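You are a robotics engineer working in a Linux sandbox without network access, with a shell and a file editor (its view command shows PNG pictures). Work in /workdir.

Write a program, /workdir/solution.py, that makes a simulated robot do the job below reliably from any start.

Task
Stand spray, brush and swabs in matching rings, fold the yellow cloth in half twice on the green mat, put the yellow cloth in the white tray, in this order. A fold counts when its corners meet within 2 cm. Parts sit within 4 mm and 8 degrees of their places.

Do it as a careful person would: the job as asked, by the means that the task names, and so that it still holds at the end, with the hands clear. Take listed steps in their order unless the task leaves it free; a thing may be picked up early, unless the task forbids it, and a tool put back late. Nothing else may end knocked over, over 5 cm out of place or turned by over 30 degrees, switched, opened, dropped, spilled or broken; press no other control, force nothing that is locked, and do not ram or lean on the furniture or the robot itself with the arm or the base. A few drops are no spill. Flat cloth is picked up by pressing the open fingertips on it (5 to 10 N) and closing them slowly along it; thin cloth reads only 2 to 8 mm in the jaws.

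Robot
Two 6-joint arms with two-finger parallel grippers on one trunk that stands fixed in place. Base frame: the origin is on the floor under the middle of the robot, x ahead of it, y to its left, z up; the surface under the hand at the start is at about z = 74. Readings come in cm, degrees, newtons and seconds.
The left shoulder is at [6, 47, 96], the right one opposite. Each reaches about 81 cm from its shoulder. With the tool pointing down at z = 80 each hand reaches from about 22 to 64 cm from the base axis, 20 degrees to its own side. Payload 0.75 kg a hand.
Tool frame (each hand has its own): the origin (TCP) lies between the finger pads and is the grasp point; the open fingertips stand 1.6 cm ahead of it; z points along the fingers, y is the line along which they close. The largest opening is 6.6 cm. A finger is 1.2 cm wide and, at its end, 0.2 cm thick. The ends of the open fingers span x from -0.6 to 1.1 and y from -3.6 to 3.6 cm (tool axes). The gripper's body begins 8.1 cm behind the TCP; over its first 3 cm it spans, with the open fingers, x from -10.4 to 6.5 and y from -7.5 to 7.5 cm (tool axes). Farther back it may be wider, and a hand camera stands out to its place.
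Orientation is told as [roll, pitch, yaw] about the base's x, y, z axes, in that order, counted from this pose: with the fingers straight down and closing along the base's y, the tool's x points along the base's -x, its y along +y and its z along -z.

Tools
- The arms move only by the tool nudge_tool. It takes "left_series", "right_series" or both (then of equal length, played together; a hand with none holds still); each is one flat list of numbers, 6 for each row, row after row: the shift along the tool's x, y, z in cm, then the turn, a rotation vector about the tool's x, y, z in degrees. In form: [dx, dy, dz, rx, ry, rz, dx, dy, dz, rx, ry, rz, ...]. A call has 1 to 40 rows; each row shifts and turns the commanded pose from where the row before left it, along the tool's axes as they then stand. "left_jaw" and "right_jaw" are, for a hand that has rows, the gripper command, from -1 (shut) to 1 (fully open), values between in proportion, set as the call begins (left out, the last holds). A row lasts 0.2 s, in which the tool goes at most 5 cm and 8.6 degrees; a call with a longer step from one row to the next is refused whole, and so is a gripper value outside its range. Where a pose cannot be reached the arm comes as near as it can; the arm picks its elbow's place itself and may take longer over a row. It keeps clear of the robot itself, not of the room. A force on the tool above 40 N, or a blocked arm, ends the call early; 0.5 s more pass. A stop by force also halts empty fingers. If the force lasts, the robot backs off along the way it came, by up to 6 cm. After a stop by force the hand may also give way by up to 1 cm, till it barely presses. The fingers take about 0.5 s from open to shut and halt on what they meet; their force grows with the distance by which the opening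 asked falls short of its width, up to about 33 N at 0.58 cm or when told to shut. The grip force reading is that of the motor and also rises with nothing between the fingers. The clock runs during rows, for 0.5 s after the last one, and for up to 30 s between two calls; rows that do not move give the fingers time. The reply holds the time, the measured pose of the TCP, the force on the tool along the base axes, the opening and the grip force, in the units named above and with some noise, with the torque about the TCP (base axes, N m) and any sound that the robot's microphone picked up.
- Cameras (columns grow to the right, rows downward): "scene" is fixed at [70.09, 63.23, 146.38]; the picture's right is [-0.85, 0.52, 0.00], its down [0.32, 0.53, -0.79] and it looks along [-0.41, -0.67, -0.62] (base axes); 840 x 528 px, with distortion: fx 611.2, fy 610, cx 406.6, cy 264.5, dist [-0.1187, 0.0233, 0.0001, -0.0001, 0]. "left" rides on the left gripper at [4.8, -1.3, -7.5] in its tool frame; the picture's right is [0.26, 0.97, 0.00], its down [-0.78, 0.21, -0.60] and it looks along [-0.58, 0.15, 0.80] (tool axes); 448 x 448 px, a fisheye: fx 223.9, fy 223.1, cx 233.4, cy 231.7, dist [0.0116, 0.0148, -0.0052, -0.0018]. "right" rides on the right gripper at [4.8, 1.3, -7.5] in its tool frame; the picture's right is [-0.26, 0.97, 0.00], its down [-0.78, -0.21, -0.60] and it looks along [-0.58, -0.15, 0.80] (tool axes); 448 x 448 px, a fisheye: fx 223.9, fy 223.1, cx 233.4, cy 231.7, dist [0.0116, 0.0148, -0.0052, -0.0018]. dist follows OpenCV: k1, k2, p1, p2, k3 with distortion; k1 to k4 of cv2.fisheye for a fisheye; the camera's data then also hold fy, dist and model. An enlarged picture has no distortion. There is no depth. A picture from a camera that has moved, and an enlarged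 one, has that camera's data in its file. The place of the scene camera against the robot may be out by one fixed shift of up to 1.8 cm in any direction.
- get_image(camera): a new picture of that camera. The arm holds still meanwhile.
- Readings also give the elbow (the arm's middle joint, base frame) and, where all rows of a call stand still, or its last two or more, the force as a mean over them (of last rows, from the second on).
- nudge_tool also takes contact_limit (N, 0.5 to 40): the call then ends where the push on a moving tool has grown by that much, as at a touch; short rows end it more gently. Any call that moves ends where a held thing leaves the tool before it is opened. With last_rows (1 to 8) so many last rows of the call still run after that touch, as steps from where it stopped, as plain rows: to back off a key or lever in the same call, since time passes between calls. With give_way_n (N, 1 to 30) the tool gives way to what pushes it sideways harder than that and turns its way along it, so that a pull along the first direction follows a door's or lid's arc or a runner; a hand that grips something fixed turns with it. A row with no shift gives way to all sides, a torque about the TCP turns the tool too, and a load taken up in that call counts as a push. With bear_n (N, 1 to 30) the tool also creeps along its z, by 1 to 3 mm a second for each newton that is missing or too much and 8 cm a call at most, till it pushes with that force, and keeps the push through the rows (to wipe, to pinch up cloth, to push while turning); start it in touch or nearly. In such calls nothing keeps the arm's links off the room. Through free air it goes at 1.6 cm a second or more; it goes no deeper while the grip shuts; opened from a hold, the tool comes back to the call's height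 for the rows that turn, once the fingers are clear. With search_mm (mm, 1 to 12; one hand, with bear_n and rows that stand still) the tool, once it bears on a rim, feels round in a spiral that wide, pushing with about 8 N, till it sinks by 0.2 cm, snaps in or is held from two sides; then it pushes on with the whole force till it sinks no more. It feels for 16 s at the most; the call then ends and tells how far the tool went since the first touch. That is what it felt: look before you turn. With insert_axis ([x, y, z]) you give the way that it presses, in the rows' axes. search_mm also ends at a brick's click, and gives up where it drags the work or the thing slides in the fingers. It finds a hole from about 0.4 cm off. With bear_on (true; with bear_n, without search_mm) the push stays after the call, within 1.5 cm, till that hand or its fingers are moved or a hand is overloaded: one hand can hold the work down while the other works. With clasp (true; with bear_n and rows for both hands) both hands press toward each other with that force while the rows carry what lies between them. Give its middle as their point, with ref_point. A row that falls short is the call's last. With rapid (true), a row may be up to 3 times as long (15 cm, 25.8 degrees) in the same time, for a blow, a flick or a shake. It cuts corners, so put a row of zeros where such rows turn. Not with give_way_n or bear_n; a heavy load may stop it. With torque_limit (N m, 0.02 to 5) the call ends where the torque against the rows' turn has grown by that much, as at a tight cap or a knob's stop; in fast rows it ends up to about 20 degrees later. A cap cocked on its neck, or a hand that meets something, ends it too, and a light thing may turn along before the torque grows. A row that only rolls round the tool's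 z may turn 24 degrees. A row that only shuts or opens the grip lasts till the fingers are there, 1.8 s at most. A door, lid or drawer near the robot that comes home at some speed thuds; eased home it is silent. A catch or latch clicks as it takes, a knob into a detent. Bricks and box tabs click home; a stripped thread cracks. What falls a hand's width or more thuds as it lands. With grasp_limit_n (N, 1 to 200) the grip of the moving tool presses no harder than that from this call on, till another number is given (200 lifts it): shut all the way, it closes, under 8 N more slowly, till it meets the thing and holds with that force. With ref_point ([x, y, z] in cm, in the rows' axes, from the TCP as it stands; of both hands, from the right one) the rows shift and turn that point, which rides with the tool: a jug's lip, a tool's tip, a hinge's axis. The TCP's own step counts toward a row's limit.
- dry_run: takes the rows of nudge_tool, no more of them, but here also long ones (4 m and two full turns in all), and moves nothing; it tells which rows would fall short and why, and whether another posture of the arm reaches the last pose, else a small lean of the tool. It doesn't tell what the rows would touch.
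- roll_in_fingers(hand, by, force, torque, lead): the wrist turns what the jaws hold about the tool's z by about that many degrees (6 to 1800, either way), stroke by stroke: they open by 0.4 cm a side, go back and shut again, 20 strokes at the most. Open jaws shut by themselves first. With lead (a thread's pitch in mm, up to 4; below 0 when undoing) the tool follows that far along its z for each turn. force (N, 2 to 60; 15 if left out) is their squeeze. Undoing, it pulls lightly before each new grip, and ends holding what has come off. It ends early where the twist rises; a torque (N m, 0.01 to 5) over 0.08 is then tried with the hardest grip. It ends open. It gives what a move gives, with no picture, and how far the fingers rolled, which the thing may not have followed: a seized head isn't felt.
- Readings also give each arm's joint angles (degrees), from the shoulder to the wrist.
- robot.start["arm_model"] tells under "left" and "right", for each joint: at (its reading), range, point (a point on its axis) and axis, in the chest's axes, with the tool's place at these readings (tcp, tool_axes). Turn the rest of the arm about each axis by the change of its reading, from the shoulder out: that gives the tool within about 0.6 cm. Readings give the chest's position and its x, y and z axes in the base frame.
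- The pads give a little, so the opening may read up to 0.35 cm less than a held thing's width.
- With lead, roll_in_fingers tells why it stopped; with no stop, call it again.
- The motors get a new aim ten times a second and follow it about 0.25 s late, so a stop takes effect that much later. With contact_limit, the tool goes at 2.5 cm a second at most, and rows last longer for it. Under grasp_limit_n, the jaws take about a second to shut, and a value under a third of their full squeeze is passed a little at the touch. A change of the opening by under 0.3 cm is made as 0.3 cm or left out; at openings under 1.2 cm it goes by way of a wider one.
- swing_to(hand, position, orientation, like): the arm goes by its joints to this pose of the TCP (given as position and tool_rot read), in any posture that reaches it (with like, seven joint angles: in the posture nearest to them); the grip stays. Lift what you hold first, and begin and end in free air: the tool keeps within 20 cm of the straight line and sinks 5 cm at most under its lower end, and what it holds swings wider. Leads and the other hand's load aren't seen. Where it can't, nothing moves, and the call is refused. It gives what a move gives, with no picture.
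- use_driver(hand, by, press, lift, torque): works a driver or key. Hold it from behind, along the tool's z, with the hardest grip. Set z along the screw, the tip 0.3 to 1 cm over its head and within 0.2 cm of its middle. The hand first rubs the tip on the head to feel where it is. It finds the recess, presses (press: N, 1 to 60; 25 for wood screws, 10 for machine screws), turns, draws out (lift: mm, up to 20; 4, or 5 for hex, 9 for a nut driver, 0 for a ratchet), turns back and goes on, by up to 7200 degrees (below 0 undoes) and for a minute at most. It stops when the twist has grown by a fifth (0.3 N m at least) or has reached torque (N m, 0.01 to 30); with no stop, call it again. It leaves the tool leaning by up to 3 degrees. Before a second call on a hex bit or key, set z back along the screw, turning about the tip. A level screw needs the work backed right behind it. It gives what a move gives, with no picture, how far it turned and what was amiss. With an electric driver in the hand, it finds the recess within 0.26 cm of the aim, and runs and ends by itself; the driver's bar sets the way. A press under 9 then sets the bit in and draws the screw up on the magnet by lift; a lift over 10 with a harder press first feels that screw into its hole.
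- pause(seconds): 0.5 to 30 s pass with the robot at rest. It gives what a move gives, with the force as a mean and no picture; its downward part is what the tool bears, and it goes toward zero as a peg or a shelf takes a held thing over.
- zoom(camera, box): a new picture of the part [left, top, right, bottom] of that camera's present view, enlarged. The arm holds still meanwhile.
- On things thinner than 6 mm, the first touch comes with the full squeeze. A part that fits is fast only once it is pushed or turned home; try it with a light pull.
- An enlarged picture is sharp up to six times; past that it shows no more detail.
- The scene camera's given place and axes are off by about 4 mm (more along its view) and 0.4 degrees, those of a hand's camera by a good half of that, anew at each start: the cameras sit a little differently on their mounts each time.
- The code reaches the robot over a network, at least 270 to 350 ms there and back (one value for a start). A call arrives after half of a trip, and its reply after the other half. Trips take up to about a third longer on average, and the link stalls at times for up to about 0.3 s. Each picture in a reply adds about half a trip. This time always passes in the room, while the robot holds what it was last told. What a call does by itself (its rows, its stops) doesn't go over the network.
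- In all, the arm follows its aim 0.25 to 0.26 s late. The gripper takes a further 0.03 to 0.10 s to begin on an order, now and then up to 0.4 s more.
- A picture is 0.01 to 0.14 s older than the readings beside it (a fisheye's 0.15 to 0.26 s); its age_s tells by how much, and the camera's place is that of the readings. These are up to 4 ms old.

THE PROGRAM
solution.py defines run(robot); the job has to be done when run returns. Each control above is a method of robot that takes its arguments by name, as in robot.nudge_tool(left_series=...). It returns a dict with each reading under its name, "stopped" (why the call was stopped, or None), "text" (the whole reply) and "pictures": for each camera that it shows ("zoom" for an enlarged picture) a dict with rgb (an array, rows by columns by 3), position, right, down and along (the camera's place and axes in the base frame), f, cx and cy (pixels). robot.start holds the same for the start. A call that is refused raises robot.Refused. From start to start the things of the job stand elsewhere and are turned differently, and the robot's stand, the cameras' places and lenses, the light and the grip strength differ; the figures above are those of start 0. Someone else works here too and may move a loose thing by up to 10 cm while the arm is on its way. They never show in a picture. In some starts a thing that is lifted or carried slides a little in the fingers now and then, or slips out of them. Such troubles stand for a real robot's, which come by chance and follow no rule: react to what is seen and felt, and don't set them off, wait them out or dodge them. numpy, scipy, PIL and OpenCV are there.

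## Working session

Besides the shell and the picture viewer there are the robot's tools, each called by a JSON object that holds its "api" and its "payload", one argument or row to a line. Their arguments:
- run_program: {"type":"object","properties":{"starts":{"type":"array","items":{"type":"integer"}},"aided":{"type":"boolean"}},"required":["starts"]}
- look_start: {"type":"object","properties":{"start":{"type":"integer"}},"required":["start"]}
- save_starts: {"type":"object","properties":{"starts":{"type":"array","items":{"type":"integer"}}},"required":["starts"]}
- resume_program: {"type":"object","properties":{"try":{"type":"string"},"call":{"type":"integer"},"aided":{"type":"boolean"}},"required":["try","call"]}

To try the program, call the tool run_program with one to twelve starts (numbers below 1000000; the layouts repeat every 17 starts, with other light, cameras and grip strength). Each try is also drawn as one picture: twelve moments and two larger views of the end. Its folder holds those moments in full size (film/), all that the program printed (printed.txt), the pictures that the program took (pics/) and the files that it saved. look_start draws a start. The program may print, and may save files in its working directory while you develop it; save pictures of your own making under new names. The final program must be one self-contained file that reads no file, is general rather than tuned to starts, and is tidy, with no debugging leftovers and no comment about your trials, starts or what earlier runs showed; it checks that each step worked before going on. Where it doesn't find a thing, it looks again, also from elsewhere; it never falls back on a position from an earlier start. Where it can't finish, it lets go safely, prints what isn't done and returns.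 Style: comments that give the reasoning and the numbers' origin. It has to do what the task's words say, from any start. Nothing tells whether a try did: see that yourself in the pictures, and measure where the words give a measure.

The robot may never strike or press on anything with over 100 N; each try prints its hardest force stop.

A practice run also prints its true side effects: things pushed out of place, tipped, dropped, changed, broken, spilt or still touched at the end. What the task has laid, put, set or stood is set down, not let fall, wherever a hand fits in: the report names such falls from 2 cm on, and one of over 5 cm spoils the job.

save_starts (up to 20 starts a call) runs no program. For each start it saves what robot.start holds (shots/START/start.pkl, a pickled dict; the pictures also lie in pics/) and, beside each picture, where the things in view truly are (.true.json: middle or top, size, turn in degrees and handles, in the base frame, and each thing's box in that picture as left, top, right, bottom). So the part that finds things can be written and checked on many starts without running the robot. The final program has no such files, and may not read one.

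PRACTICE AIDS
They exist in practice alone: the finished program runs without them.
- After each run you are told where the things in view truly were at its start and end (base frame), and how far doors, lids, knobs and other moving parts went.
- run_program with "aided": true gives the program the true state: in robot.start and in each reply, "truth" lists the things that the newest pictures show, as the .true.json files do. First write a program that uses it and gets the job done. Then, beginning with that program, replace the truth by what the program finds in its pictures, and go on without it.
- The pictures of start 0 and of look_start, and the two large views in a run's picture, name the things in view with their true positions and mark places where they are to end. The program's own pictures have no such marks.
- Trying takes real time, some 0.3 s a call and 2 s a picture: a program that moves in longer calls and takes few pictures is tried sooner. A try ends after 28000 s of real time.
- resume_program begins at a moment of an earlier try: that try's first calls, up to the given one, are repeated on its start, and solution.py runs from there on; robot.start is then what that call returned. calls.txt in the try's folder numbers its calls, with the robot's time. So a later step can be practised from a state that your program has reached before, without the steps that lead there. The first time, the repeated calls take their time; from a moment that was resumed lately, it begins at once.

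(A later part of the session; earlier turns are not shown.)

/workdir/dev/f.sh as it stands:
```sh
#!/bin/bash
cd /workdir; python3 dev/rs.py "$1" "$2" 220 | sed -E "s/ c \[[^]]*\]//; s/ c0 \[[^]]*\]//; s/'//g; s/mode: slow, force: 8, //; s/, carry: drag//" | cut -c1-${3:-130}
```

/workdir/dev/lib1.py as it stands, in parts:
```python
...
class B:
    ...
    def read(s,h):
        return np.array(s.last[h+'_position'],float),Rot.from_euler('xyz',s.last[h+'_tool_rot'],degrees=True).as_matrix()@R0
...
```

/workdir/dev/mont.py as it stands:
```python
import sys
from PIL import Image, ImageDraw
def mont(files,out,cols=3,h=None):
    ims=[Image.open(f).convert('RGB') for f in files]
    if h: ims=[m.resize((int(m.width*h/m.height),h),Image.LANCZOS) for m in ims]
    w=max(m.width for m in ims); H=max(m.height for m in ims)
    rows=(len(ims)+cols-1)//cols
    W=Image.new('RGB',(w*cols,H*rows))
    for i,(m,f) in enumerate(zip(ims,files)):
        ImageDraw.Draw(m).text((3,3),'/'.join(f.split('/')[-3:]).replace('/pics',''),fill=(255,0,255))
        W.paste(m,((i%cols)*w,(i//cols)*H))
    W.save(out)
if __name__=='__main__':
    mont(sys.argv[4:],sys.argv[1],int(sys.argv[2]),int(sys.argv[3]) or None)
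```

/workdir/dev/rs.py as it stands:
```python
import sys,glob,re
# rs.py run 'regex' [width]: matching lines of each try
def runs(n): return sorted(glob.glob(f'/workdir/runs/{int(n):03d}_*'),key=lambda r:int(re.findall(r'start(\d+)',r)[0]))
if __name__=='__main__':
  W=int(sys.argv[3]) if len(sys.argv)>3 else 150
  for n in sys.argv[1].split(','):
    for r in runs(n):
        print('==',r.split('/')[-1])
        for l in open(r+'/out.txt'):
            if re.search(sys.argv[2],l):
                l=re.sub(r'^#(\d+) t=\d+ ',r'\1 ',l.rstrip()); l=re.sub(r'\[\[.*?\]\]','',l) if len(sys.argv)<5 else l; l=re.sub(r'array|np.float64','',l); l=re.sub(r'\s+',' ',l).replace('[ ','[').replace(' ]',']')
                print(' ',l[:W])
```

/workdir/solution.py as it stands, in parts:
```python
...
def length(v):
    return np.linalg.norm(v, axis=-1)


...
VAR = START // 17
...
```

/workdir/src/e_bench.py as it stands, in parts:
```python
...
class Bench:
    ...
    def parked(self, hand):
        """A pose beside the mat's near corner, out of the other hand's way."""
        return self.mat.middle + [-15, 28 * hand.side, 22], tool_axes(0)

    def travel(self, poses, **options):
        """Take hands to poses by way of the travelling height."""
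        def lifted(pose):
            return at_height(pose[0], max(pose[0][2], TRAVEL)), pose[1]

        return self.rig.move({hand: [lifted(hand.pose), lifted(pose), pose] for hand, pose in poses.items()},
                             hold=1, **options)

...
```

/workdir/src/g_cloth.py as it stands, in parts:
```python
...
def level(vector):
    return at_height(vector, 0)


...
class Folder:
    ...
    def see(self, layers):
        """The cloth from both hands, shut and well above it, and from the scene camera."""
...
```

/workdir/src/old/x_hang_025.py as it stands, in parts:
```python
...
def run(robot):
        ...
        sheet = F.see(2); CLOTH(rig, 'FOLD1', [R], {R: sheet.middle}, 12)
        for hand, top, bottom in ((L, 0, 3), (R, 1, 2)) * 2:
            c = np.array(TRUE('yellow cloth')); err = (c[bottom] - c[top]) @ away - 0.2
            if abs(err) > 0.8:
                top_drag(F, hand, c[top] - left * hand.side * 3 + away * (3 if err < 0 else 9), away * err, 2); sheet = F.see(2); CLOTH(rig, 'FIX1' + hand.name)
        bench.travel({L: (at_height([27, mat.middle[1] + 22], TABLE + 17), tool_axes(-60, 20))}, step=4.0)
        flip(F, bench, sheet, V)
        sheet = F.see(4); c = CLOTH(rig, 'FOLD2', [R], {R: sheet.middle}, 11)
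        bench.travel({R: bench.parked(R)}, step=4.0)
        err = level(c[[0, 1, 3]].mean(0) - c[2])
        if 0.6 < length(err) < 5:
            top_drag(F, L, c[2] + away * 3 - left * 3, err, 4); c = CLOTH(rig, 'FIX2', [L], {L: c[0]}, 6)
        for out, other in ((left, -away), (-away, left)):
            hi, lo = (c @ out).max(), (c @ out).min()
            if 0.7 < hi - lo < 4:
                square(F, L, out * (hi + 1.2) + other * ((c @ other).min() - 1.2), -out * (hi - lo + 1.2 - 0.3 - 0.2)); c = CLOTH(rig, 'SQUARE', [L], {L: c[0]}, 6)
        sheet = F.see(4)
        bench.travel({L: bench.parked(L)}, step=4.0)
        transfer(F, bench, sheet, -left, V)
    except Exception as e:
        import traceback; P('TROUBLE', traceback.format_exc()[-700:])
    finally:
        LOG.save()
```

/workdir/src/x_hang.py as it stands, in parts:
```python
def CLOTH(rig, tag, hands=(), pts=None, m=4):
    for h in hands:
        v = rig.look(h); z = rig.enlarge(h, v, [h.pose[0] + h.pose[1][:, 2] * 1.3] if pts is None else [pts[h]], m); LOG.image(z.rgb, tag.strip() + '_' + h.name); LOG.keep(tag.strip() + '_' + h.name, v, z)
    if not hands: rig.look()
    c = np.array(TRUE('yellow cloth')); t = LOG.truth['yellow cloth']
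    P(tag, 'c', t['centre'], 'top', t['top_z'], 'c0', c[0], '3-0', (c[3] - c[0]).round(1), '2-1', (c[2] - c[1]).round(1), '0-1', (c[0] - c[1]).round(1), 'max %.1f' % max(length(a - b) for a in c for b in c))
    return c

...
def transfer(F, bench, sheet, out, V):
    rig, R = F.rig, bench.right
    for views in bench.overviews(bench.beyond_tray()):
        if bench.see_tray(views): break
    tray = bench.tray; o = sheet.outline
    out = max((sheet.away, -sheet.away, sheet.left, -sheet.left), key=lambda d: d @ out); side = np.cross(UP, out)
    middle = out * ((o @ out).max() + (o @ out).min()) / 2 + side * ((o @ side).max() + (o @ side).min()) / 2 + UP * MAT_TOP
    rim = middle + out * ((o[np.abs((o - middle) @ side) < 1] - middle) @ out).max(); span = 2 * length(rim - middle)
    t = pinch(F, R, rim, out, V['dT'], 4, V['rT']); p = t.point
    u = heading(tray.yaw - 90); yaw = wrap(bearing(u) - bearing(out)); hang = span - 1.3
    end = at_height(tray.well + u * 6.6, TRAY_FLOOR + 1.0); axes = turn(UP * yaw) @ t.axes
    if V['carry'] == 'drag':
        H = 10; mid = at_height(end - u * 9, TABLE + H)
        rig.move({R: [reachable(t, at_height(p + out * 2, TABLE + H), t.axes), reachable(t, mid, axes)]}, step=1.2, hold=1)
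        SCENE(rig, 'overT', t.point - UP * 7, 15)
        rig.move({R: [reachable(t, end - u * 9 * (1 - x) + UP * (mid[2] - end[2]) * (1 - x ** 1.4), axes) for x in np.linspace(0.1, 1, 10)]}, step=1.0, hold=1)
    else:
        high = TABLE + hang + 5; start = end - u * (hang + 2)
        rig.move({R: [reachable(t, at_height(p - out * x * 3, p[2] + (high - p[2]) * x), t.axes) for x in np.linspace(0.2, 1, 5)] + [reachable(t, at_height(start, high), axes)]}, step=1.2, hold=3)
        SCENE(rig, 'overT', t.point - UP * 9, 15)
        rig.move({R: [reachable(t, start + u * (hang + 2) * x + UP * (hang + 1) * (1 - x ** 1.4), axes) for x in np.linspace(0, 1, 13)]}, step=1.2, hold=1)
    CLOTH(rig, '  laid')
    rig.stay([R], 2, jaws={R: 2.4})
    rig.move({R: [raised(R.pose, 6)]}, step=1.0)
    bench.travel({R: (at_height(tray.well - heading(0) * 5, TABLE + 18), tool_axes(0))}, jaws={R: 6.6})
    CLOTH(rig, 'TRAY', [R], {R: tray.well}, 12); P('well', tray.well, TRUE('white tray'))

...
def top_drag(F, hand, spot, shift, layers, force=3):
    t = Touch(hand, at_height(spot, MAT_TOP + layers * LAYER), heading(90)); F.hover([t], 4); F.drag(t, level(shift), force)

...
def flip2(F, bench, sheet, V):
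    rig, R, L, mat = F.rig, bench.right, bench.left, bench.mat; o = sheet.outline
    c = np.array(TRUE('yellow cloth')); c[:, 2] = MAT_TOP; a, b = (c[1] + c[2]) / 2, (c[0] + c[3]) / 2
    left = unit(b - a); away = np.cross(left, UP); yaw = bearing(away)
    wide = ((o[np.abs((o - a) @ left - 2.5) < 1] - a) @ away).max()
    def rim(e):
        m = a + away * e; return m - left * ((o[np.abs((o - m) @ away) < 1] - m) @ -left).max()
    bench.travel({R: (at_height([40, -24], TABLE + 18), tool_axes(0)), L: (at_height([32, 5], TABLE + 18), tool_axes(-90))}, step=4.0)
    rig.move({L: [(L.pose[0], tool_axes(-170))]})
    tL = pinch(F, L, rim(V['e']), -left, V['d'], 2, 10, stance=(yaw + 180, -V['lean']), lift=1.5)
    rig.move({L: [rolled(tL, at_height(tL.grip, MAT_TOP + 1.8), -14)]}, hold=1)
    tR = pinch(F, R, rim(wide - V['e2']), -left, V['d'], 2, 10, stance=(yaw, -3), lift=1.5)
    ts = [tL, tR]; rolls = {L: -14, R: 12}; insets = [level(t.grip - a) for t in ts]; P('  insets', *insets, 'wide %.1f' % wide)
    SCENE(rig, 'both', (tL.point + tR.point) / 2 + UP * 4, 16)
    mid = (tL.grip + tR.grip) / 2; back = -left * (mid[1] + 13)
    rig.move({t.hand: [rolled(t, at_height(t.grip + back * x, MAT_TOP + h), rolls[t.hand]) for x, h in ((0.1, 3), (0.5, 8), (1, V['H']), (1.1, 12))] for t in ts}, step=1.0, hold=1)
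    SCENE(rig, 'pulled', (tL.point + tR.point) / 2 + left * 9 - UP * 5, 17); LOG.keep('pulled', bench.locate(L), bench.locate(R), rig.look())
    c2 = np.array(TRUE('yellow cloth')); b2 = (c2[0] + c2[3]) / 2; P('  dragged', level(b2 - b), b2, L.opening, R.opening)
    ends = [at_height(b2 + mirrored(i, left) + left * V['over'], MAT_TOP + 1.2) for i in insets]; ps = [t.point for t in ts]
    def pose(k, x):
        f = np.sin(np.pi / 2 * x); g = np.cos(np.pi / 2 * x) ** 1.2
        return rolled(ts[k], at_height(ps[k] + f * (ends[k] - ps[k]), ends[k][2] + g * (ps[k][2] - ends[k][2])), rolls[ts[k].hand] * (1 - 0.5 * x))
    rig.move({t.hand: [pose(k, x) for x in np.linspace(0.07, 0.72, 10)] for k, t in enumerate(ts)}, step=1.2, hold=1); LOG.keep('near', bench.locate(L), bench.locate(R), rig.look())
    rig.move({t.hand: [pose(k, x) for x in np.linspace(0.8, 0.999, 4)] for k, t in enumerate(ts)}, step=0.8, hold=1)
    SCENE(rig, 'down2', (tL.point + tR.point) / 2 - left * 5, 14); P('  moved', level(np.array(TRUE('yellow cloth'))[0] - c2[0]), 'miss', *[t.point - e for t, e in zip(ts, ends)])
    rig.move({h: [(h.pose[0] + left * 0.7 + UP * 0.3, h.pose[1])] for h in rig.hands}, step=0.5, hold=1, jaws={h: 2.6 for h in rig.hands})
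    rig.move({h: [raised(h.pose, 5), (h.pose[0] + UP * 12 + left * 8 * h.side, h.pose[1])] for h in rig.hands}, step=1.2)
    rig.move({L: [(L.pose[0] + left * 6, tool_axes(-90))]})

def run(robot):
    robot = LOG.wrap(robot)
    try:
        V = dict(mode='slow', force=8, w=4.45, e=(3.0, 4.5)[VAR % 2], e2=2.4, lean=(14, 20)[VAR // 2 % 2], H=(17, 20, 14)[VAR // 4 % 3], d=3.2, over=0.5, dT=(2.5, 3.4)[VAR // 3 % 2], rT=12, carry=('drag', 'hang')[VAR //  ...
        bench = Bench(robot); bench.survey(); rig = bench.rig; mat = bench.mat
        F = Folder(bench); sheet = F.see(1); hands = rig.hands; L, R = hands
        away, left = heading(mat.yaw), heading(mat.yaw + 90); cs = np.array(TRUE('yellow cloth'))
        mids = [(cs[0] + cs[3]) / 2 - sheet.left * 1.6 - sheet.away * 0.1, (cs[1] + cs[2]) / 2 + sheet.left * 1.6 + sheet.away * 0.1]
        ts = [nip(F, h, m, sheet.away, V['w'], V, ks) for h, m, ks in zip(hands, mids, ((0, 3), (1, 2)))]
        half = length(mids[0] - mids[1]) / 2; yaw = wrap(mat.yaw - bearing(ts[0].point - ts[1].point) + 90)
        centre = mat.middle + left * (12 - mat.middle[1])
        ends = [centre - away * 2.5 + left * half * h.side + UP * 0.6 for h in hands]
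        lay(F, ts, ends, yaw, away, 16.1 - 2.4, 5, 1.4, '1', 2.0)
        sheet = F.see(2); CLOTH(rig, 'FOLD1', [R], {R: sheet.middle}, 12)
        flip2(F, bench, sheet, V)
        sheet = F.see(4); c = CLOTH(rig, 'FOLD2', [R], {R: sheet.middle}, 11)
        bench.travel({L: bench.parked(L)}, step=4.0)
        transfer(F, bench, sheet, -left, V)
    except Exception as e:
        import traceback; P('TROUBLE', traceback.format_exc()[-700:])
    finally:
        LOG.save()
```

```bash
cd /workdir; dev/f.sh 027 'FOLD|TROUBLE|PINCHED|text|inset|dragged \[|moved|TRAY|down2|pulled' 170;  python3 dev/mont.py /tmp/m.png 5 280 $(for s in 0 24; do for k in both pulled down2 FOLD2_right TRAY_right; do ls runs/027_start$s/dbg_*$k.png; done; done)
```

```text
== 027_start0
  43 FOLD1 top 75.7 3-0 [0.2 -1.2 -0.2] 2-1 [0.5 -0.9 -0.1] 0-1 [0.2 32.4 0.1] max 33.3
  55 PINCHED left 0 -14 0.61 [0.12 -0.29 0.] [-0.17 -0.17 0.]
  69 PINCHED right 0 -3 0.25 [0.09 -0.07 0.] [0.14 0.09 0.]
  73 insets [3.13 2.18 0.] [12.63 2.85 0.] wide 14.9
  80 pulled top 89.0 3-0 [0.3 -0.6 -0.2] 2-1 [0. -2.1 -1.6] 0-1 [0.8 22.4 -13.6] max 27.3
  83 dragged [1.45 -19. 0.] [31.15 9.1 74.4] 0.27 0.25
  91 down2 top 78.0 3-0 [0.3 -0.6 -0.2] 2-1 [1. -1.9 0.2] 0-1 [-0.5 1.3 -2.7] max 4.6
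  91 moved [0. 0.1 0.] miss [0.04 -0.18 0.21] [0.17 -0.14 0.14]
  100 FOLD2 top 76.4 3-0 [0.3 -0.7 -0.2] 2-1 [0.7 -1.5 1.8] 0-1 [-0.3 -1.4 -0.1] max 2.4
  114 PINCHED right 0 0 0.3 [0.32 0.08 0.] [0.3 -0. 0.]
  128 TRAY top 76.7 3-0 [0.3 -0.2 -0.2] 2-1 [0.5 -1.5 1.2] 0-1 [-0.4 -0.8 -0.3] max 2.0
== 027_start24
  43 FOLD1 top 75.6 3-0 [0.2 -0.8 -0.2] 2-1 [0.4 -0.7 -0.1] 0-1 [0.3 32.4 0.1] max 33.1
  55 PINCHED left 0 -14 0.24 [0.12 -0.23 0.] [0. -0.08 0.]
  70 PINCHED right 0 -3 0.24 [-0.16 -0.13 0.] [-0.27 0.54 0.]
  73 insets [4.64 2.57 0.] [13.66 2.55 0.] wide 16.2
  80 pulled top 90.7 3-0 [0.5 -0.1 -0.2] 2-1 [0.3 -1.8 -1.1] 0-1 [-2.8 19.9 -16.2] max 26.6
  83 dragged [-0.75 -20.95 0.] [29.65 7.65 74.4] 0.24 0.24
  91 down2 top 79.2 3-0 [0.5 -0.2 -0.2] 2-1 [0.5 -1.7 -1.] 0-1 [-1.9 0.4 -4.7] max 5.1
  91 moved [0. 0.1 0.] miss [0.13 -0.05 0.47] [0.04 -0.06 0.13]
  100 FOLD2 top 77.2 3-0 [0.5 -0.2 -0.2] 2-1 [1.2 -1.5 0.6] 0-1 [-0.5 -2.3 0.] max 2.5
  117 PINCHED right 0 0 0.41 [0. -0.28 0.] [0.23 0.11 0.]
  131 TRAY top 78.1 3-0 [0.6 0.1 -0.2] 2-1 [1.2 -1.2 0.6] 0-1 [0.1 -2.2 0.] max 2.2
```

View /tmp/m.png

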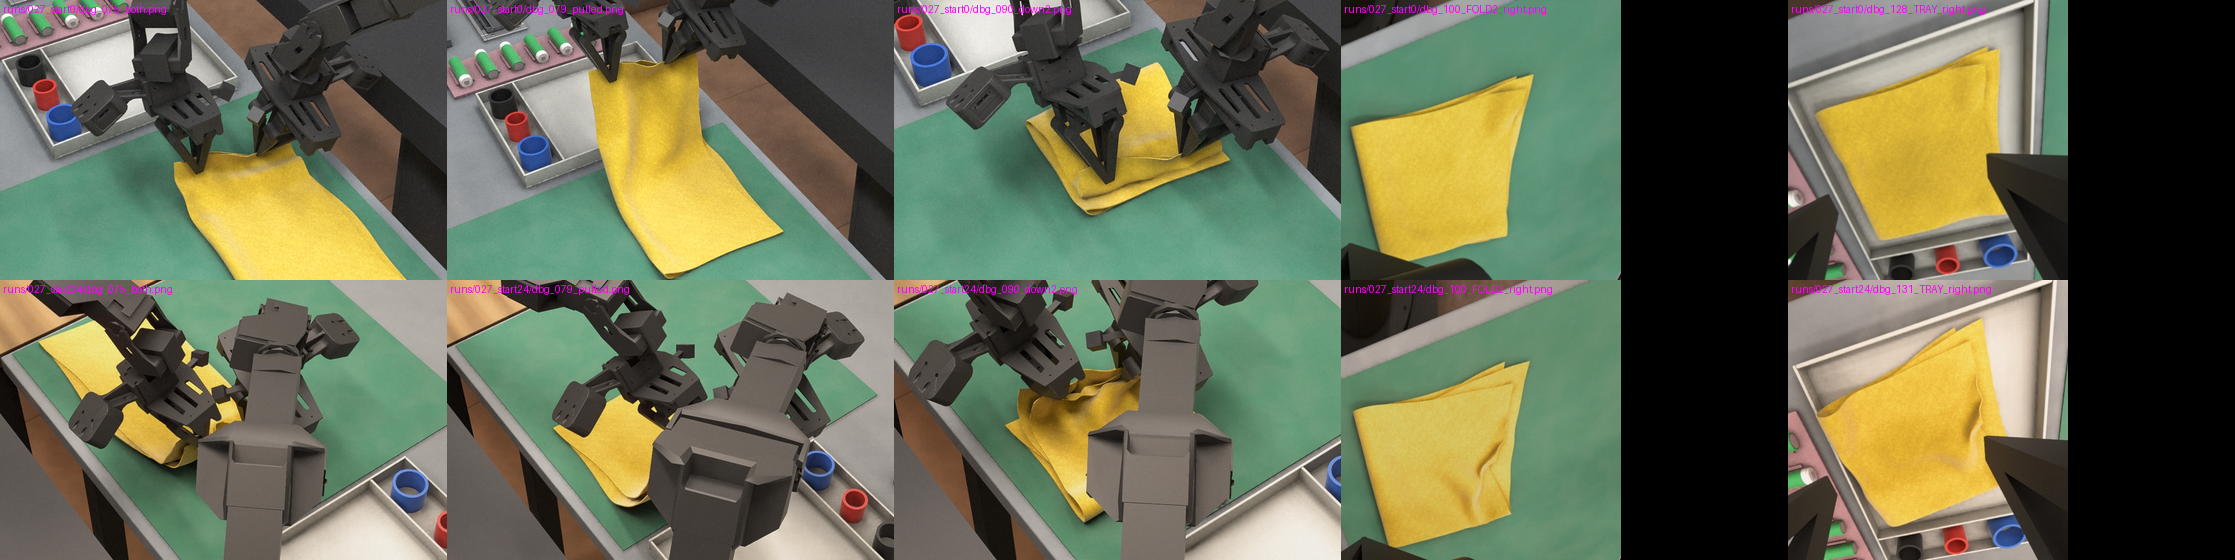

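```bash
cd /workdir/src; python3 - <<'E'
s=open('x_hang.py').read()
s=s.replace("""e=(3.0, 4.5)[VAR % 2], e2=2.4, lean=(14, 20)[VAR // 2 % 2], H=(17, 20, 14)[VAR // 4 % 3], d=3.2, over=0.5, dT=(2.5, 3.4)[VAR // 3 % 2], rT=12, carry=('drag', 'hang')[VAR // 6])""",
"""e=(2.6, 4.5)[VAR % 2], e2=2.2, lean=14, H=17, d=(2.6, 3.3)[VAR // 2 % 2], roll=(10, 14, 7.5)[VAR // 4 % 3], over=-0.5, dT=(2.5, 3.2)[VAR // 3 % 2], rT=12, carry=('drag', 'hang')[(VAR + VAR // 2) % 2])""")
s=s.replace("V['d'], 2, 10, stance","V['d'], 2, V['roll'], stance")
s=s.replace("""        bench.travel({L: bench.parked(L)}, step=4.0)
        transfer(""","""        bench.travel({R: bench.parked(R)}, step=4.0)
        err = level(c[[0, 1, 3]].mean(0) - c[2])
        if length(err) < 5:
            top_drag(F, L, c[2] + away * 2.5 - left * 2.5, err, 4); c = CLOTH(rig, 'FIX2', [L], {L: c[0]}, 6)
        sheet = F.see(4)
        bench.travel({L: bench.parked(L)}, step=4.0)
        transfer(""")
s=s.replace("tray.well + u * 6.6","tray.well + u * 5.9")
open('x_hang.py','w').write(s)
E
./mk.sh b_rig.py c_mat.py d_solids.py e_bench.py f_items.py g_cloth.py x_hang.py; python3 -c "import ast;ast.parse(open('/workdir/solution.py').read())"
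```

```text
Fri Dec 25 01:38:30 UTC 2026
```

{"api": "run_program", "payload": {
  "starts": [1,25,39,65,71,101,106,129,142,154,178,192],
  "aided": true
}}

```text
start 1: the program ran to its end; ended at 219 s after 131 calls; force stops 0; side effects: none; picture: runs/028_start1/film.png
truly, at the start (base frame, cm): screen spray middle [67.2, -24.4, 79.6], turned -13.0 degrees; dust brush middle [61.3, -25.4, 78.2], turned -84.0 degrees; swab tube middle [62.6, -31.8, 78.0], turned 173.0 degrees; yellow cloth middle [46.0, 10.0, 74.3], its own corners [[29.6, 26.9, 74.3], [29.3, -5.4, 74.3], [61.6, -6.2, 74.3], [61.8, 26.1, 74.3]], 100% lying open; green mat top [47.3, 8.0, 74.2], turned 90.0 degrees; white tray top [39.1, -25.0, 74.4], turned 90.0 degrees; white tray middle [41.8, -25.0, 75.7], turned -90.0 degrees; battery cell middle [38.8, -43.0, 75.5], turned 90.0 degrees; battery cell middle [34.8, -43.0, 75.5], turned -90.0 degrees; battery cell middle [42.8, -43.0, 75.5], turned 90.0 degrees; battery cell middle [46.8, -43.0, 75.5], turned -90.0 degrees; cell rest middle [44.8, -43.0, 74.5], turned -90.0 degrees; battery cell middle [50.8, -43.0, 75.5], turned -90.0 degrees; battery cell middle [54.8, -43.0, 75.5], turned 90.0 degrees
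truly, at the end (base frame, cm): screen spray middle [67.2, -24.4, 79.6], turned -13.0 degrees; dust brush middle [61.3, -25.4, 78.2], turned -84.0 degrees; swab tube middle [62.6, -31.8, 78.0], turned 173.0 degrees; yellow cloth middle [39.3, -24.3, 74.9], its own corners [[32.7, -15.4, 74.5], [44.0, -26.7, 74.7], [30.0, -17.4, 74.8], [30.1, -18.0, 74.5]], 28% lying open; green mat top [47.3, 8.0, 74.2], turned 90.0 degrees; white tray top [39.1, -25.0, 74.4], turned 90.0 degrees; white tray middle [41.8, -25.0, 75.7], turned -90.0 degrees; battery cell middle [34.8, -43.0, 75.5], turned -90.0 degrees; battery cell middle [38.8, -43.0, 75.5], turned 90.0 degrees; battery cell middle [42.8, -43.0, 75.5], turned 90.0 degrees; cell rest middle [44.8, -43.0, 74.5], turned -90.0 degrees; battery cell middle [46.8, -43.0, 75.5], turned -90.0 degrees; battery cell middle [50.8, -43.0, 75.5], turned -90.0 degrees; battery cell middle [54.8, -43.0, 75.5], turned 90.0 degrees; port board middle [48.8, 58.8, 75.6], turned -90.0 degrees; loudspeaker middle [54.7, 58.8, 75.7], turned -90.0 degrees

start 25: the program ran to its end; ended at 244 s after 141 calls; force stops 0; side effects: none; picture: runs/028_start25/film.png
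truly, at the start (base frame, cm): screen spray middle [59.1, -27.2, 79.6], turned 175.0 degrees; dust brush middle [71.4, -20.6, 78.2], turned 16.0 degrees; swab tube middle [63.7, -17.4, 78.0], turned 33.0 degrees; yellow cloth middle [46.0, 5.9, 74.3], its own corners [[28.0, 21.3, 74.3], [30.7, -10.9, 74.3], [62.9, -8.9, 74.3], [60.3, 23.3, 74.3]], 100% lying open; green mat top [47.3, 8.0, 74.2], turned 90.0 degrees; white tray top [39.1, -25.0, 74.4], turned 90.0 degrees; white tray middle [41.8, -25.0, 75.7], turned -90.0 degrees; battery cell middle [38.8, -43.0, 75.5], turned 90.0 degrees; battery cell middle [42.8, -43.0, 75.5], turned 90.0 degrees; battery cell middle [34.8, -43.0, 75.5], turned -90.0 degrees; battery cell middle [46.8, -43.0, 75.5], turned -90.0 degrees; cell rest middle [44.8, -43.0, 74.5], turned -90.0 degrees; battery cell middle [50.8, -43.0, 75.5], turned -90.0 degrees; battery cell middle [54.8, -43.0, 75.5], turned 90.0 degrees
truly, at the end (base frame, cm): screen spray middle [59.1, -27.2, 79.6], turned 175.0 degrees; dust brush middle [71.4, -20.6, 78.2], turned 16.0 degrees; swab tube middle [63.7, -17.4, 78.0], turned 33.0 degrees; yellow cloth middle [39.0, -20.2, 75.9], its own corners [[38.5, -5.9, 74.4], [42.0, -6.8, 74.7], [32.2, -17.1, 76.1], [33.4, -16.8, 74.5]], 27% lying open; green mat top [47.3, 8.0, 74.2], turned 90.0 degrees; white tray top [39.1, -25.0, 74.4], turned 90.0 degrees; white tray middle [41.8, -25.0, 75.7], turned -90.0 degrees; battery cell middle [34.8, -43.0, 75.5], turned -90.0 degrees; battery cell middle [38.8, -43.0, 75.5], turned 90.0 degrees; battery cell middle [42.8, -43.0, 75.5], turned 90.0 degrees; cell rest middle [44.8, -43.0, 74.5], turned -90.0 degrees; battery cell middle [46.8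, -43.0, 75.5], turned -90.0 degrees; battery cell middle [50.8, -43.0, 75.5], turned -90.0 degrees; battery cell middle [54.8, -43.0, 75.5], turned 90.0 degrees; port board middle [48.8, 58.8, 75.6], turned -90.0 degrees; loudspeaker middle [54.7, 58.8, 75.7], turned -90.0 degrees

start 39: the program ran to its end; ended at 255 s after 143 calls; force stops 0; side effects: none; picture: runs/028_start39/film.png
truly, at the start (base frame, cm): screen spray middle [72.9, -24.1, 79.6], turned 88.0 degrees; dust brush middle [60.4, -28.3, 78.2], turned -36.0 degrees; swab tube middle [61.7, -41.7, 78.0], turned 133.0 degrees; yellow cloth middle [48.7, -3.0, 74.3], its own corners [[29.2, 10.5, 74.3], [35.2, -21.3, 74.3], [67.0, -16.0, 74.3], [61.1, 15.8, 74.3]], 100% lying open; green mat top [47.3, -2.0, 74.2], turned 90.0 degrees; white tray top [39.1, -35.0, 74.4], turned 90.0 degrees; white tray middle [41.8, -35.0, 75.7], turned -90.0 degrees; battery cell middle [34.8, -53.0, 75.5], turned -90.0 degrees; battery cell middle [38.8, -53.0, 75.5], turned 90.0 degrees; battery cell middle [42.8, -53.0, 75.5], turned 90.0 degrees; cell rest middle [44.8, -53.0, 74.5], turned -90.0 degrees; battery cell middle [46.8, -53.0, 75.5], turned -90.0 degrees; battery cell middle [50.8, -53.0, 75.5], turned -90.0 degrees; battery cell middle [54.8, -53.0, 75.5], turned 90.0 degrees
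truly, at the end (base frame, cm): screen spray middle [72.9, -24.1, 79.6], turned 88.0 degrees; dust brush middle [60.4, -28.3, 78.2], turned -36.0 degrees; swab tube middle [61.7, -41.7, 78.0], turned 133.0 degrees; yellow cloth middle [39.8, -29.6, 76.1], its own corners [[38.5, -14.6, 74.3], [40.2, -15.5, 74.6], [32.5, -30.1, 74.6], [36.2, -27.1, 75.0]], 28% lying open; green mat top [47.3, -2.0, 74.2], turned 90.0 degrees; white tray top [39.1, -35.0, 74.4], turned 90.0 degrees; white tray middle [41.8, -35.0, 75.7], turned -90.0 degrees; battery cell middle [34.8, -53.0, 75.5], turned -90.0 degrees; battery cell middle [38.8, -53.0, 75.5], turned 90.0 degrees; battery cell middle [42.8, -53.0, 75.5], turned 90.0 degrees; cell rest middle [44.8, -53.0, 74.5], turned -90.0 degrees; battery cell middle [46.8, -53.0, 75.5], turned -90.0 degrees; battery cell middle [50.8, -53.0, 75.5], turned -90.0 degrees; battery cell middle [54.8, -53.0, 75.5], turned 90.0 degrees; port board middle [48.8, 48.8, 75.6], turned -90.0 degrees; loudspeaker middle [54.7, 48.8, 75.7], turned -90.0 degrees

start 65: the program ran to its end; ended at 249 s after 143 calls; force stops 0; side effects: none; picture: runs/028_start65/film.png
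truly, at the start (base frame, cm): screen spray middle [63.2, -22.1, 79.6], turned 116.0 degrees; dust brush middle [67.5, -30.3, 78.2], turned -115.0 degrees; swab tube middle [58.9, -28.6, 78.0], turned 77.0 degrees; yellow cloth middle [46.5, 6.3, 74.3], its own corners [[28.2, 21.4, 74.3], [31.5, -10.8, 74.3], [63.7, -8.1, 74.3], [60.4, 24.0, 74.3]], 100% lying open; green mat top [47.3, 8.0, 74.2], turned 90.0 degrees; white tray top [39.1, -25.0, 74.4], turned 90.0 degrees; minus contact middle [35.6, -83.1, 75.5], turned -90.0 degrees; bridge contact middle [42.2, -83.1, 75.5], turned -90.0 degrees; white tray middle [41.8, -25.0, 75.7], turned -90.0 degrees; contact rest middle [44.8, -85.5, 74.5], turned -90.0 degrees; lower battery shell middle [44.8, -64.0, 74.6], turned -90.0 degrees
truly, at the end (base frame, cm): screen spray middle [63.2, -22.1, 79.6], turned 116.0 degrees; dust brush middle [67.5, -30.3, 78.2], turned -115.0 degrees; swab tube middle [58.9, -28.6, 78.0], turned 77.0 degrees; yellow cloth middle [39.2, -25.4, 74.9], its own corners [[30.1, -17.2, 74.5], [30.8, -17.3, 75.2], [32.0, -18.9, 75.0], [32.4, -18.8, 74.5]], 27% lying open; green mat top [47.3, 8.0, 74.2], turned 90.0 degrees; white tray top [39.1, -25.0, 74.4], turned 90.0 degrees; white tray middle [41.8, -25.0, 75.7], turned -90.0 degrees; battery cell middle [34.8, -43.0, 75.5], turned -90.0 degrees; battery cell middle [38.8, -43.0, 75.5], turned 90.0 degrees; battery cell middle [42.8, -43.0, 75.5], turned 90.0 degrees; cell rest middle [44.8, -43.0, 74.5], turned -90.0 degrees; battery cell middle [46.8, -43.0, 75.5], turned -90.0 degrees; battery cell middle [50.8, -43.0, 75.5], turned -90.0 degrees; battery cell middle [54.8, -43.0, 75.5], turned 90.0 degrees; port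 board middle [48.8, 58.8, 75.6], turned -90.0 degrees; phone battery middle [48.7, 65.4, 75.7], turned -90.0 degrees

start 71: the program ran to its end; ended at 239 s after 133 calls; force stops 0; side effects: none; picture: runs/028_start71/film.png
truly, at the start (base frame, cm): screen spray middle [63.0, -22.0, 79.6], turned 85.0 degrees; dust brush middle [58.3, -20.8, 78.2], turned 3.0 degrees; swab tube middle [67.3, -28.1, 78.0], turned 127.0 degrees; yellow cloth middle [45.0, 7.6, 74.3], its own corners [[26.8, 22.7, 74.3], [30.0, -9.4, 74.3], [62.2, -6.9, 74.3], [58.9, 25.3, 74.3]], 100% lying open; green mat top [47.3, 8.0, 74.2], turned 90.0 degrees; white tray top [39.1, -25.0, 74.4], turned 90.0 degrees; battery cell middle [38.8, -43.0, 75.5], turned 90.0 degrees; battery cell middle [42.8, -43.0, 75.5], turned 90.0 degrees; battery cell middle [34.8, -43.0, 75.5], turned -90.0 degrees; battery cell middle [46.8, -43.0, 75.5], turned -90.0 degrees; white tray middle [41.8, -25.0, 75.7], turned -90.0 degrees; cell rest middle [44.8, -43.0, 74.5], turned -90.0 degrees; battery cell middle [50.8, -43.0, 75.5], turned -90.0 degrees; battery cell middle [54.8, -43.0, 75.5], turned 90.0 degrees; lower battery shell middle [44.8, -64.0, 74.6], turned -90.0 degrees
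truly, at the end (base frame, cm): screen spray middle [63.0, -22.0, 79.6], turned 85.0 degrees; dust brush middle [58.3, -20.8, 78.2], turned 3.0 degrees; swab tube middle [67.3, -28.1, 78.0], turned 127.0 degrees; yellow cloth middle [39.5, -24.4, 75.1], its own corners [[29.2, -16.7, 75.1], [31.3, -16.1, 74.8], [32.1, -21.6, 74.8], [33.3, -16.4, 74.5]], 27% lying open; green mat top [47.3, 8.0, 74.2], turned 90.0 degrees; white tray top [39.1, -25.0, 74.4], turned 90.0 degrees; white tray middle [41.8, -25.0, 75.7], turned -90.0 degrees; battery cell middle [34.8, -43.0, 75.5], turned -90.0 degrees; battery cell middle [38.8, -43.0, 75.5], turned 90.0 degrees; cell rest middle [44.8, -43.0, 74.5], turned -90.0 degrees; battery cell middle [46.8, -43.0, 75.5], turned -90.0 degrees; battery cell middle [50.8, -43.0, 75.5], turned -90.0 degrees; battery cell middle [54.8, -43.0, 75.5], turned 90.0 degrees; port board middle [48.8, 58.8, 75.6], turned -90.0 degrees; loudspeaker middle [54.7, 58.8, 75.7], turned -90.0 degrees; phone battery middle [48.7, 65.4, 75.7], turned -90.0 degrees

start 101: the program ran to its end; ended at 268 s after 152 calls; force stops 0; side effects: none; picture: runs/028_start101/film.png
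truly, at the start (base frame, cm): screen spray middle [60.3, -24.6, 79.6], turned 162.0 degrees; dust brush middle [66.1, -20.1, 78.2], turned 82.0 degrees; swab tube middle [71.7, -24.4, 78.0], turned -24.0 degrees; yellow cloth middle [45.5, 6.0, 74.3], its own corners [[27.3, 21.2, 74.3], [30.4, -11.0, 74.3], [62.6, -8.5, 74.3], [59.5, 23.6, 74.3]], 100% lying open; green mat top [47.3, 8.0, 74.2], turned 90.0 degrees; white tray top [39.1, -25.0, 74.4], turned 90.0 degrees; minus contact middle [35.6, -83.1, 75.5], turned -90.0 degrees; bridge contact middle [42.2, -83.1, 75.5], turned -90.0 degrees; contact rest middle [44.8, -85.5, 74.5], turned -90.0 degrees; lower battery shell middle [44.8, -64.0, 74.6], turned -90.0 degrees; upper battery shell middle [56.3, -64.0, 74.7], turned -90.0 degrees; battery cell middle [34.8, -43.0, 75.5], turned -90.0 degrees; battery cell middle [38.8, -43.0, 75.5], turned 90.0 degrees; battery cell middle [42.8, -43.0, 75.5], turned 90.0 degrees
truly, at the end (base frame, cm): screen spray middle [60.3, -24.6, 79.6], turned 162.0 degrees; dust brush middle [66.1, -20.1, 78.2], turned 82.0 degrees; swab tube middle [71.7, -24.4, 78.0], turned -24.0 degrees; yellow cloth middle [38.5, -25.2, 75.3], its own corners [[30.3, -17.2, 74.6], [31.3, -18.7, 74.8], [31.0, -19.4, 74.8], [32.5, -18.1, 74.5]], 23% lying open; green mat top [47.3, 8.0, 74.2], turned 90.0 degrees; white tray top [39.1, -25.0, 74.4], turned 90.0 degrees; white tray middle [41.8, -25.0, 75.7], turned -90.0 degrees; battery cell middle [34.8, -43.0, 75.5], turned -90.0 degrees; battery cell middle [38.8, -43.0, 75.5], turned 90.0 degrees; battery cell middle [42.8, -43.0, 75.5], turned 90.0 degrees; cell rest middle [44.8, -43.0, 74.5], turned -90.0 degrees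; battery cell middle [46.8, -43.0, 75.5], turned -90.0 degrees; battery cell middle [50.8, -43.0, 75.5], turned -90.0 degrees; battery cell middle [54.8, -43.0, 75.5], turned 90.0 degrees; port board middle [48.8, 58.8, 75.6], turned -90.0 degrees; loudspeaker middle [54.7, 58.8, 75.7], turned -90.0 degrees

start 106: the program ran to its end; ended at 249 s after 143 calls; force stops 0; side effects: none; picture: runs/028_start106/film.png
truly, at the start (base frame, cm): screen spray middle [63.7, -40.5, 79.6], turned -136.0 degrees; dust brush middle [59.7, -25.6, 78.2], turned -145.0 degrees; swab tube middle [68.8, -22.4, 78.0], turned -136.0 degrees; yellow cloth middle [47.5, 6.2, 74.3], its own corners [[29.7, 21.9, 74.3], [32.0, -10.4, 74.3], [64.2, -8.8, 74.3], [62.0, 23.4, 74.3]], 100% lying open; green mat top [47.3, 3.0, 74.2], turned 90.0 degrees; white tray top [39.1, -30.0, 74.4], turned 90.0 degrees; minus contact middle [35.6, -88.1, 75.5], turned -90.0 degrees; bridge contact middle [42.2, -88.1, 75.5], turned -90.0 degrees; lower battery shell middle [44.8, -69.0, 74.6], turned -90.0 degrees; contact rest middle [44.8, -90.5, 74.5], turned -90.0 degrees; battery cell middle [34.8, -48.0, 75.5], turned -90.0 degrees; upper battery shell middle [56.3, -69.0, 74.7], turned -90.0 degrees; battery cell middle [38.8, -48.0, 75.5], turned 90.0 degrees
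truly, at the end (base frame, cm): screen spray middle [63.7, -40.5, 79.6], turned -136.0 degrees; dust brush middle [59.7, -25.6, 78.2], turned -145.0 degrees; swab tube middle [68.8, -22.4, 78.0], turned -136.0 degrees; yellow cloth middle [39.5, -29.2, 75.6], its own corners [[32.3, -23.0, 74.5], [34.1, -20.1, 74.5], [31.7, -23.3, 74.9], [34.3, -23.0, 74.5]], 23% lying open; green mat top [47.3, 3.0, 74.2], turned 90.0 degrees; white tray top [39.1, -30.0, 74.4], turned 90.0 degrees; white tray middle [41.8, -30.0, 75.7], turned -90.0 degrees; battery cell middle [34.8, -48.0, 75.5], turned -90.0 degrees; battery cell middle [38.8, -48.0, 75.5], turned 90.0 degrees; battery cell middle [42.8, -48.0, 75.5], turned 90.0 degrees; cell rest middle [44.8, -48.0, 74.5], turned -90.0 degrees; battery cell middle [46.8, -48.0, 75.5], turned -90.0 degrees; battery cell middle [50.8, -48.0, 75.5], turned -90.0 degrees; battery cell middle [54.8, -48.0, 75.5], turned 90.0 degrees; port board middle [48.8, 53.8, 75.6], turned -90.0 degrees; loudspeaker middle [54.7, 53.8, 75.7], turned -90.0 degrees

start 129: the program ran to its end; ended at 249 s after 148 calls; force stops 0; side effects: none; picture: runs/028_start129/film.png
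truly, at the start (base frame, cm): screen spray middle [68.1, -14.7, 79.6], turned 152.0 degrees; dust brush middle [72.3, -28.3, 78.2], turned -13.0 degrees; swab tube middle [62.2, -30.9, 78.0], turned -96.0 degrees; yellow cloth middle [45.4, 7.4, 74.3], its own corners [[27.6, 23.0, 74.3], [29.9, -9.2, 74.3], [62.2, -7.6, 74.3], [59.8, 24.7, 74.3]], 100% lying open; green mat top [47.3, 8.0, 74.2], turned 90.0 degrees; white tray top [39.1, -25.0, 74.4], turned 90.0 degrees; battery cell middle [46.8, -43.0, 75.5], turned -90.0 degrees; battery cell middle [42.8, -43.0, 75.5], turned 90.0 degrees; battery cell middle [50.8, -43.0, 75.5], turned -90.0 degrees; battery cell middle [38.8, -43.0, 75.5], turned 90.0 degrees; cell rest middle [44.8, -43.0, 74.5], turned -90.0 degrees; battery cell middle [54.8, -43.0, 75.5], turned 90.0 degrees; battery cell middle [34.8, -43.0, 75.5], turned -90.0 degrees; white tray middle [41.8, -25.0, 75.7], turned -90.0 degrees; lower battery shell middle [44.8, -64.0, 74.6], turned -90.0 degrees; upper battery shell middle [56.3, -64.0, 74.7], turned -90.0 degrees
truly, at the end (base frame, cm): screen spray middle [68.1, -14.7, 79.6], turned 152.0 degrees; dust brush middle [72.3, -28.3, 78.2], turned -13.0 degrees; swab tube middle [62.2, -30.9, 78.0], turned -96.0 degrees; yellow cloth middle [39.2, -23.6, 75.3], its own corners [[29.2, -18.5, 75.9], [32.9, -14.0, 78.3], [43.3, -32.3, 75.6], [33.5, -14.7, 77.1]], 27% lying open; green mat top [47.3, 8.0, 74.2], turned 90.0 degrees; white tray top [39.1, -25.0, 74.4], turned 90.0 degrees; white tray middle [41.8, -25.0, 75.7], turned -90.0 degrees; battery cell middle [34.8, -43.0, 75.5], turned -90.0 degrees; battery cell middle [38.8, -43.0, 75.5], turned 90.0 degrees; battery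 cell middle [42.8, -43.0, 75.5], turned 90.0 degrees; cell rest middle [44.8, -43.0, 74.5], turned -90.0 degrees; battery cell middle [46.8, -43.0, 75.5], turned -90.0 degrees; battery cell middle [50.8, -43.0, 75.5], turned -90.0 degrees; battery cell middle [54.8, -43.0, 75.5], turned 90.0 degrees; port board middle [48.8, 58.8, 75.6], turned -90.0 degrees; phone battery middle [48.7, 65.4, 75.7], turned -90.0 degrees

start 142: the program ran to its end; ended at 217 s after 132 calls; force stops 0; side effects: none; picture: runs/028_start142/film.png
truly, at the start (base frame, cm): screen spray middle [61.7, -24.2, 79.6], turned 8.0 degrees; dust brush middle [62.6, -29.8, 78.2], turned 40.0 degrees; swab tube middle [70.8, -25.1, 78.0], turned -26.0 degrees; yellow cloth middle [49.1, 4.6, 74.3], its own corners [[30.7, 19.5, 74.3], [34.2, -12.6, 74.3], [66.4, -9.7, 74.3], [62.9, 22.4, 74.3]], 100% lying open; green mat top [47.3, 8.0, 74.2], turned 90.0 degrees; white tray top [39.1, -25.0, 74.4], turned 90.0 degrees; battery cell middle [34.8, -43.0, 75.5], turned -90.0 degrees; white tray middle [41.8, -25.0, 75.7], turned -90.0 degrees; battery cell middle [38.8, -43.0, 75.5], turned 90.0 degrees; battery cell middle [42.8, -43.0, 75.5], turned 90.0 degrees; battery cell middle [46.8, -43.0, 75.5], turned -90.0 degrees; cell rest middle [44.8, -43.0, 74.5], turned -90.0 degrees; battery cell middle [50.8, -43.0, 75.5], turned -90.0 degrees; battery cell middle [54.8, -43.0, 75.5], turned 90.0 degrees
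truly, at the end (base frame, cm): screen spray middle [61.7, -24.2, 79.6], turned 8.0 degrees; dust brush middle [62.6, -29.8, 78.2], turned 40.0 degrees; swab tube middle [70.8, -25.1, 78.0], turned -26.0 degrees; yellow cloth middle [38.1, -24.0, 74.9], its own corners [[30.7, -16.1, 74.7], [30.9, -14.9, 76.6], [29.2, -18.0, 75.6], [31.4, -16.9, 74.5]], 29% lying open; green mat top [47.3, 8.0, 74.2], turned 90.0 degrees; white tray top [39.1, -25.0, 74.4], turned 90.0 degrees; white tray middle [41.8, -25.0, 75.7], turned -90.0 degrees; battery cell middle [34.8, -43.0, 75.5], turned -90.0 degrees; battery cell middle [38.8, -43.0, 75.5], turned 90.0 degrees; battery cell middle [42.8, -43.0, 75.5], turned 90.0 degrees; cell rest middle [44.8, -43.0, 74.5], turned -90.0 degrees; battery cell middle [46.8, -43.0, 75.5], turned -90.0 degrees; battery cell middle [50.8, -43.0, 75.5], turned -90.0 degrees; battery cell middle [54.8, -43.0, 75.5], turned 90.0 degrees; port board middle [48.8, 58.8, 75.6], turned -90.0 degrees; phone battery middle [48.7, 65.4, 75.7], turned -90.0 degrees

start 154: the program ran to its end; ended at 221 s after 133 calls; force stops 0; side effects: none; picture: runs/028_start154/film.png
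truly, at the start (base frame, cm): screen spray middle [67.2, -24.4, 79.6], turned -13.0 degrees; dust brush middle [61.3, -25.4, 78.2], turned -84.0 degrees; swab tube middle [62.6, -31.8, 78.0], turned 173.0 degrees; yellow cloth middle [46.0, 10.0, 74.3], its own corners [[29.6, 26.9, 74.3], [29.3, -5.4, 74.3], [61.6, -6.2, 74.3], [61.8, 26.1, 74.3]], 100% lying open; green mat top [47.3, 8.0, 74.2], turned 90.0 degrees; white tray top [39.1, -25.0, 74.4], turned 90.0 degrees; white tray middle [41.8, -25.0, 75.7], turned -90.0 degrees; battery cell middle [42.8, -43.0, 75.5], turned 90.0 degrees; battery cell middle [38.8, -43.0, 75.5], turned 90.0 degrees; battery cell middle [46.8, -43.0, 75.5], turned -90.0 degrees; battery cell middle [34.8, -43.0, 75.5], turned -90.0 degrees; cell rest middle [44.8, -43.0, 74.5], turned -90.0 degrees; battery cell middle [50.8, -43.0, 75.5], turned -90.0 degrees; battery cell middle [54.8, -43.0, 75.5], turned 90.0 degrees; lower battery shell middle [44.8, -64.0, 74.6], turned -90.0 degrees
truly, at the end (base frame, cm): screen spray middle [67.2, -24.4, 79.6], turned -13.0 degrees; dust brush middle [61.3, -25.4, 78.2], turned -84.0 degrees; swab tube middle [62.6, -31.8, 78.0], turned 173.0 degrees; yellow cloth middle [39.1, -26.4, 76.0], its own corners [[30.7, -21.4, 74.5], [30.9, -19.8, 75.2], [46.6, -31.3, 77.8], [33.1, -20.0, 74.5]], 20% lying open; green mat top [47.3, 8.0, 74.2], turned 90.0 degrees; white tray top [39.1, -25.0, 74.4], turned 90.0 degrees; white tray middle [41.8, -25.0, 75.7], turned -90.0 degrees; battery cell middle [34.8, -43.0, 75.5], turned -90.0 degrees; battery cell middle [38.8, -43.0, 75.5], turned 90.0 degrees; battery cell middle [42.8, -43.0, 75.5], turned 90.0 degrees; cell rest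 middle [44.8, -43.0, 74.5], turned -90.0 degrees; battery cell middle [46.8, -43.0, 75.5], turned -90.0 degrees; battery cell middle [50.8, -43.0, 75.5], turned -90.0 degrees; battery cell middle [54.8, -43.0, 75.5], turned 90.0 degrees; port board middle [48.8, 58.8, 75.6], turned -90.0 degrees; phone battery middle [48.7, 65.4, 75.7], turned -90.0 degrees

start 178: the program ran to its end; ended at 245 s after 142 calls; force stops 0; side effects: none; picture: runs/028_start178/film.png
truly, at the start (base frame, cm): screen spray middle [59.1, -27.2, 79.6], turned 175.0 degrees; dust brush middle [71.4, -20.6, 78.2], turned 16.0 degrees; swab tube middle [63.8, -17.4, 78.0], turned 33.0 degrees; yellow cloth middle [46.0, 5.9, 74.3], its own corners [[28.0, 21.4, 74.3], [30.7, -10.8, 74.3], [62.9, -8.9, 74.3], [60.3, 23.3, 74.3]], 100% lying open; green mat top [47.3, 8.0, 74.2], turned 90.0 degrees; white tray top [39.1, -25.0, 74.4], turned 90.0 degrees; white tray middle [41.8, -25.0, 75.7], turned -90.0 degrees; battery cell middle [34.8, -43.0, 75.5], turned -90.0 degrees; battery cell middle [38.8, -43.0, 75.5], turned 90.0 degrees; battery cell middle [42.8, -43.0, 75.5], turned 90.0 degrees; battery cell middle [46.8, -43.0, 75.5], turned -90.0 degrees; cell rest middle [44.8, -43.0, 74.5], turned -90.0 degrees; battery cell middle [50.8, -43.0, 75.5], turned -90.0 degrees; battery cell middle [54.8, -43.0, 75.5], turned 90.0 degrees
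truly, at the end (base frame, cm): screen spray middle [59.1, -27.2, 79.6], turned 175.0 degrees; dust brush middle [71.4, -20.6, 78.2], turned 16.0 degrees; swab tube middle [63.8, -17.4, 78.0], turned 33.0 degrees; yellow cloth middle [39.5, -24.7, 75.5], its own corners [[35.2, -17.8, 74.5], [33.8, -15.7, 76.6], [32.7, -17.8, 76.0], [37.0, -16.5, 74.5]], 23% lying open; green mat top [47.3, 8.0, 74.2], turned 90.0 degrees; white tray top [39.1, -25.0, 74.4], turned 90.0 degrees; white tray middle [41.8, -25.0, 75.7], turned -90.0 degrees; battery cell middle [34.8, -43.0, 75.5], turned -90.0 degrees; battery cell middle [38.8, -43.0, 75.5], turned 90.0 degrees; battery cell middle [42.8, -43.0, 75.5], turned 90.0 degrees; cell rest middle [44.8, -43.0, 74.5], turned -90.0 degrees; battery cell middle [46.8, -43.0, 75.5], turned -90.0 degrees; battery cell middle [50.8, -43.0, 75.5], turned -90.0 degrees; battery cell middle [54.8, -43.0, 75.5], turned 90.0 degrees; port board middle [48.8, 58.8, 75.6], turned -90.0 degrees; loudspeaker middle [54.7, 58.8, 75.7], turned -90.0 degrees

start 192: the program ran to its end; ended at 237 s after 144 calls; force stops 0; side effects: none; picture: runs/028_start192/film.png
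truly, at the start (base frame, cm): screen spray middle [72.9, -24.1, 79.6], turned 88.0 degrees; dust brush middle [60.4, -28.3, 78.2], turned -36.0 degrees; swab tube middle [61.7, -41.7, 78.0], turned 133.0 degrees; yellow cloth middle [48.7, -3.0, 74.3], its own corners [[29.2, 10.5, 74.3], [35.2, -21.3, 74.3], [67.0, -16.0, 74.3], [61.1, 15.8, 74.3]], 100% lying open; green mat top [47.3, -2.0, 74.2], turned 90.0 degrees; white tray top [39.1, -35.0, 74.4], turned 90.0 degrees; white tray middle [41.8, -35.0, 75.7], turned -90.0 degrees; battery cell middle [34.8, -53.0, 75.5], turned -90.0 degrees; battery cell middle [38.8, -53.0, 75.5], turned 90.0 degrees; battery cell middle [42.8, -53.0, 75.5], turned 90.0 degrees; battery cell middle [46.8, -53.0, 75.5], turned -90.0 degrees; cell rest middle [44.8, -53.0, 74.5], turned -90.0 degrees; battery cell middle [50.8, -53.0, 75.5], turned -90.0 degrees; battery cell middle [54.8, -53.0, 75.5], turned 90.0 degrees
truly, at the end (base frame, cm): screen spray middle [72.9, -24.1, 79.6], turned 88.0 degrees; dust brush middle [60.4, -28.3, 78.2], turned -36.0 degrees; swab tube middle [61.7, -41.7, 78.0], turned 133.0 degrees; yellow cloth middle [38.3, -35.4, 74.8], its own corners [[29.9, -27.7, 74.7], [29.7, -28.7, 74.8], [30.1, -28.9, 75.0], [30.7, -27.9, 74.5]], 26% lying open; green mat top [47.3, -2.0, 74.2], turned 90.0 degrees; white tray top [39.1, -35.0, 74.4], turned 90.0 degrees; white tray middle [41.8, -35.0, 75.7], turned -90.0 degrees; battery cell middle [34.8, -53.0, 75.5], turned -90.0 degrees; battery cell middle [38.8, -53.0, 75.5], turned 90.0 degrees; battery cell middle [42.8, -53.0, 75.5], turned 90.0 degrees; cell rest middle [44.8, -53.0, 74.5], turned -90.0 degrees; battery cell middle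 [46.8, -53.0, 75.5], turned -90.0 degrees; battery cell middle [50.8, -53.0, 75.5], turned -90.0 degrees; battery cell middle [54.8, -53.0, 75.5], turned 90.0 degrees; port board middle [48.8, 48.8, 75.6], turned -90.0 degrees; phone battery middle [48.7, 55.4, 75.7], turned -90.0 degrees
```

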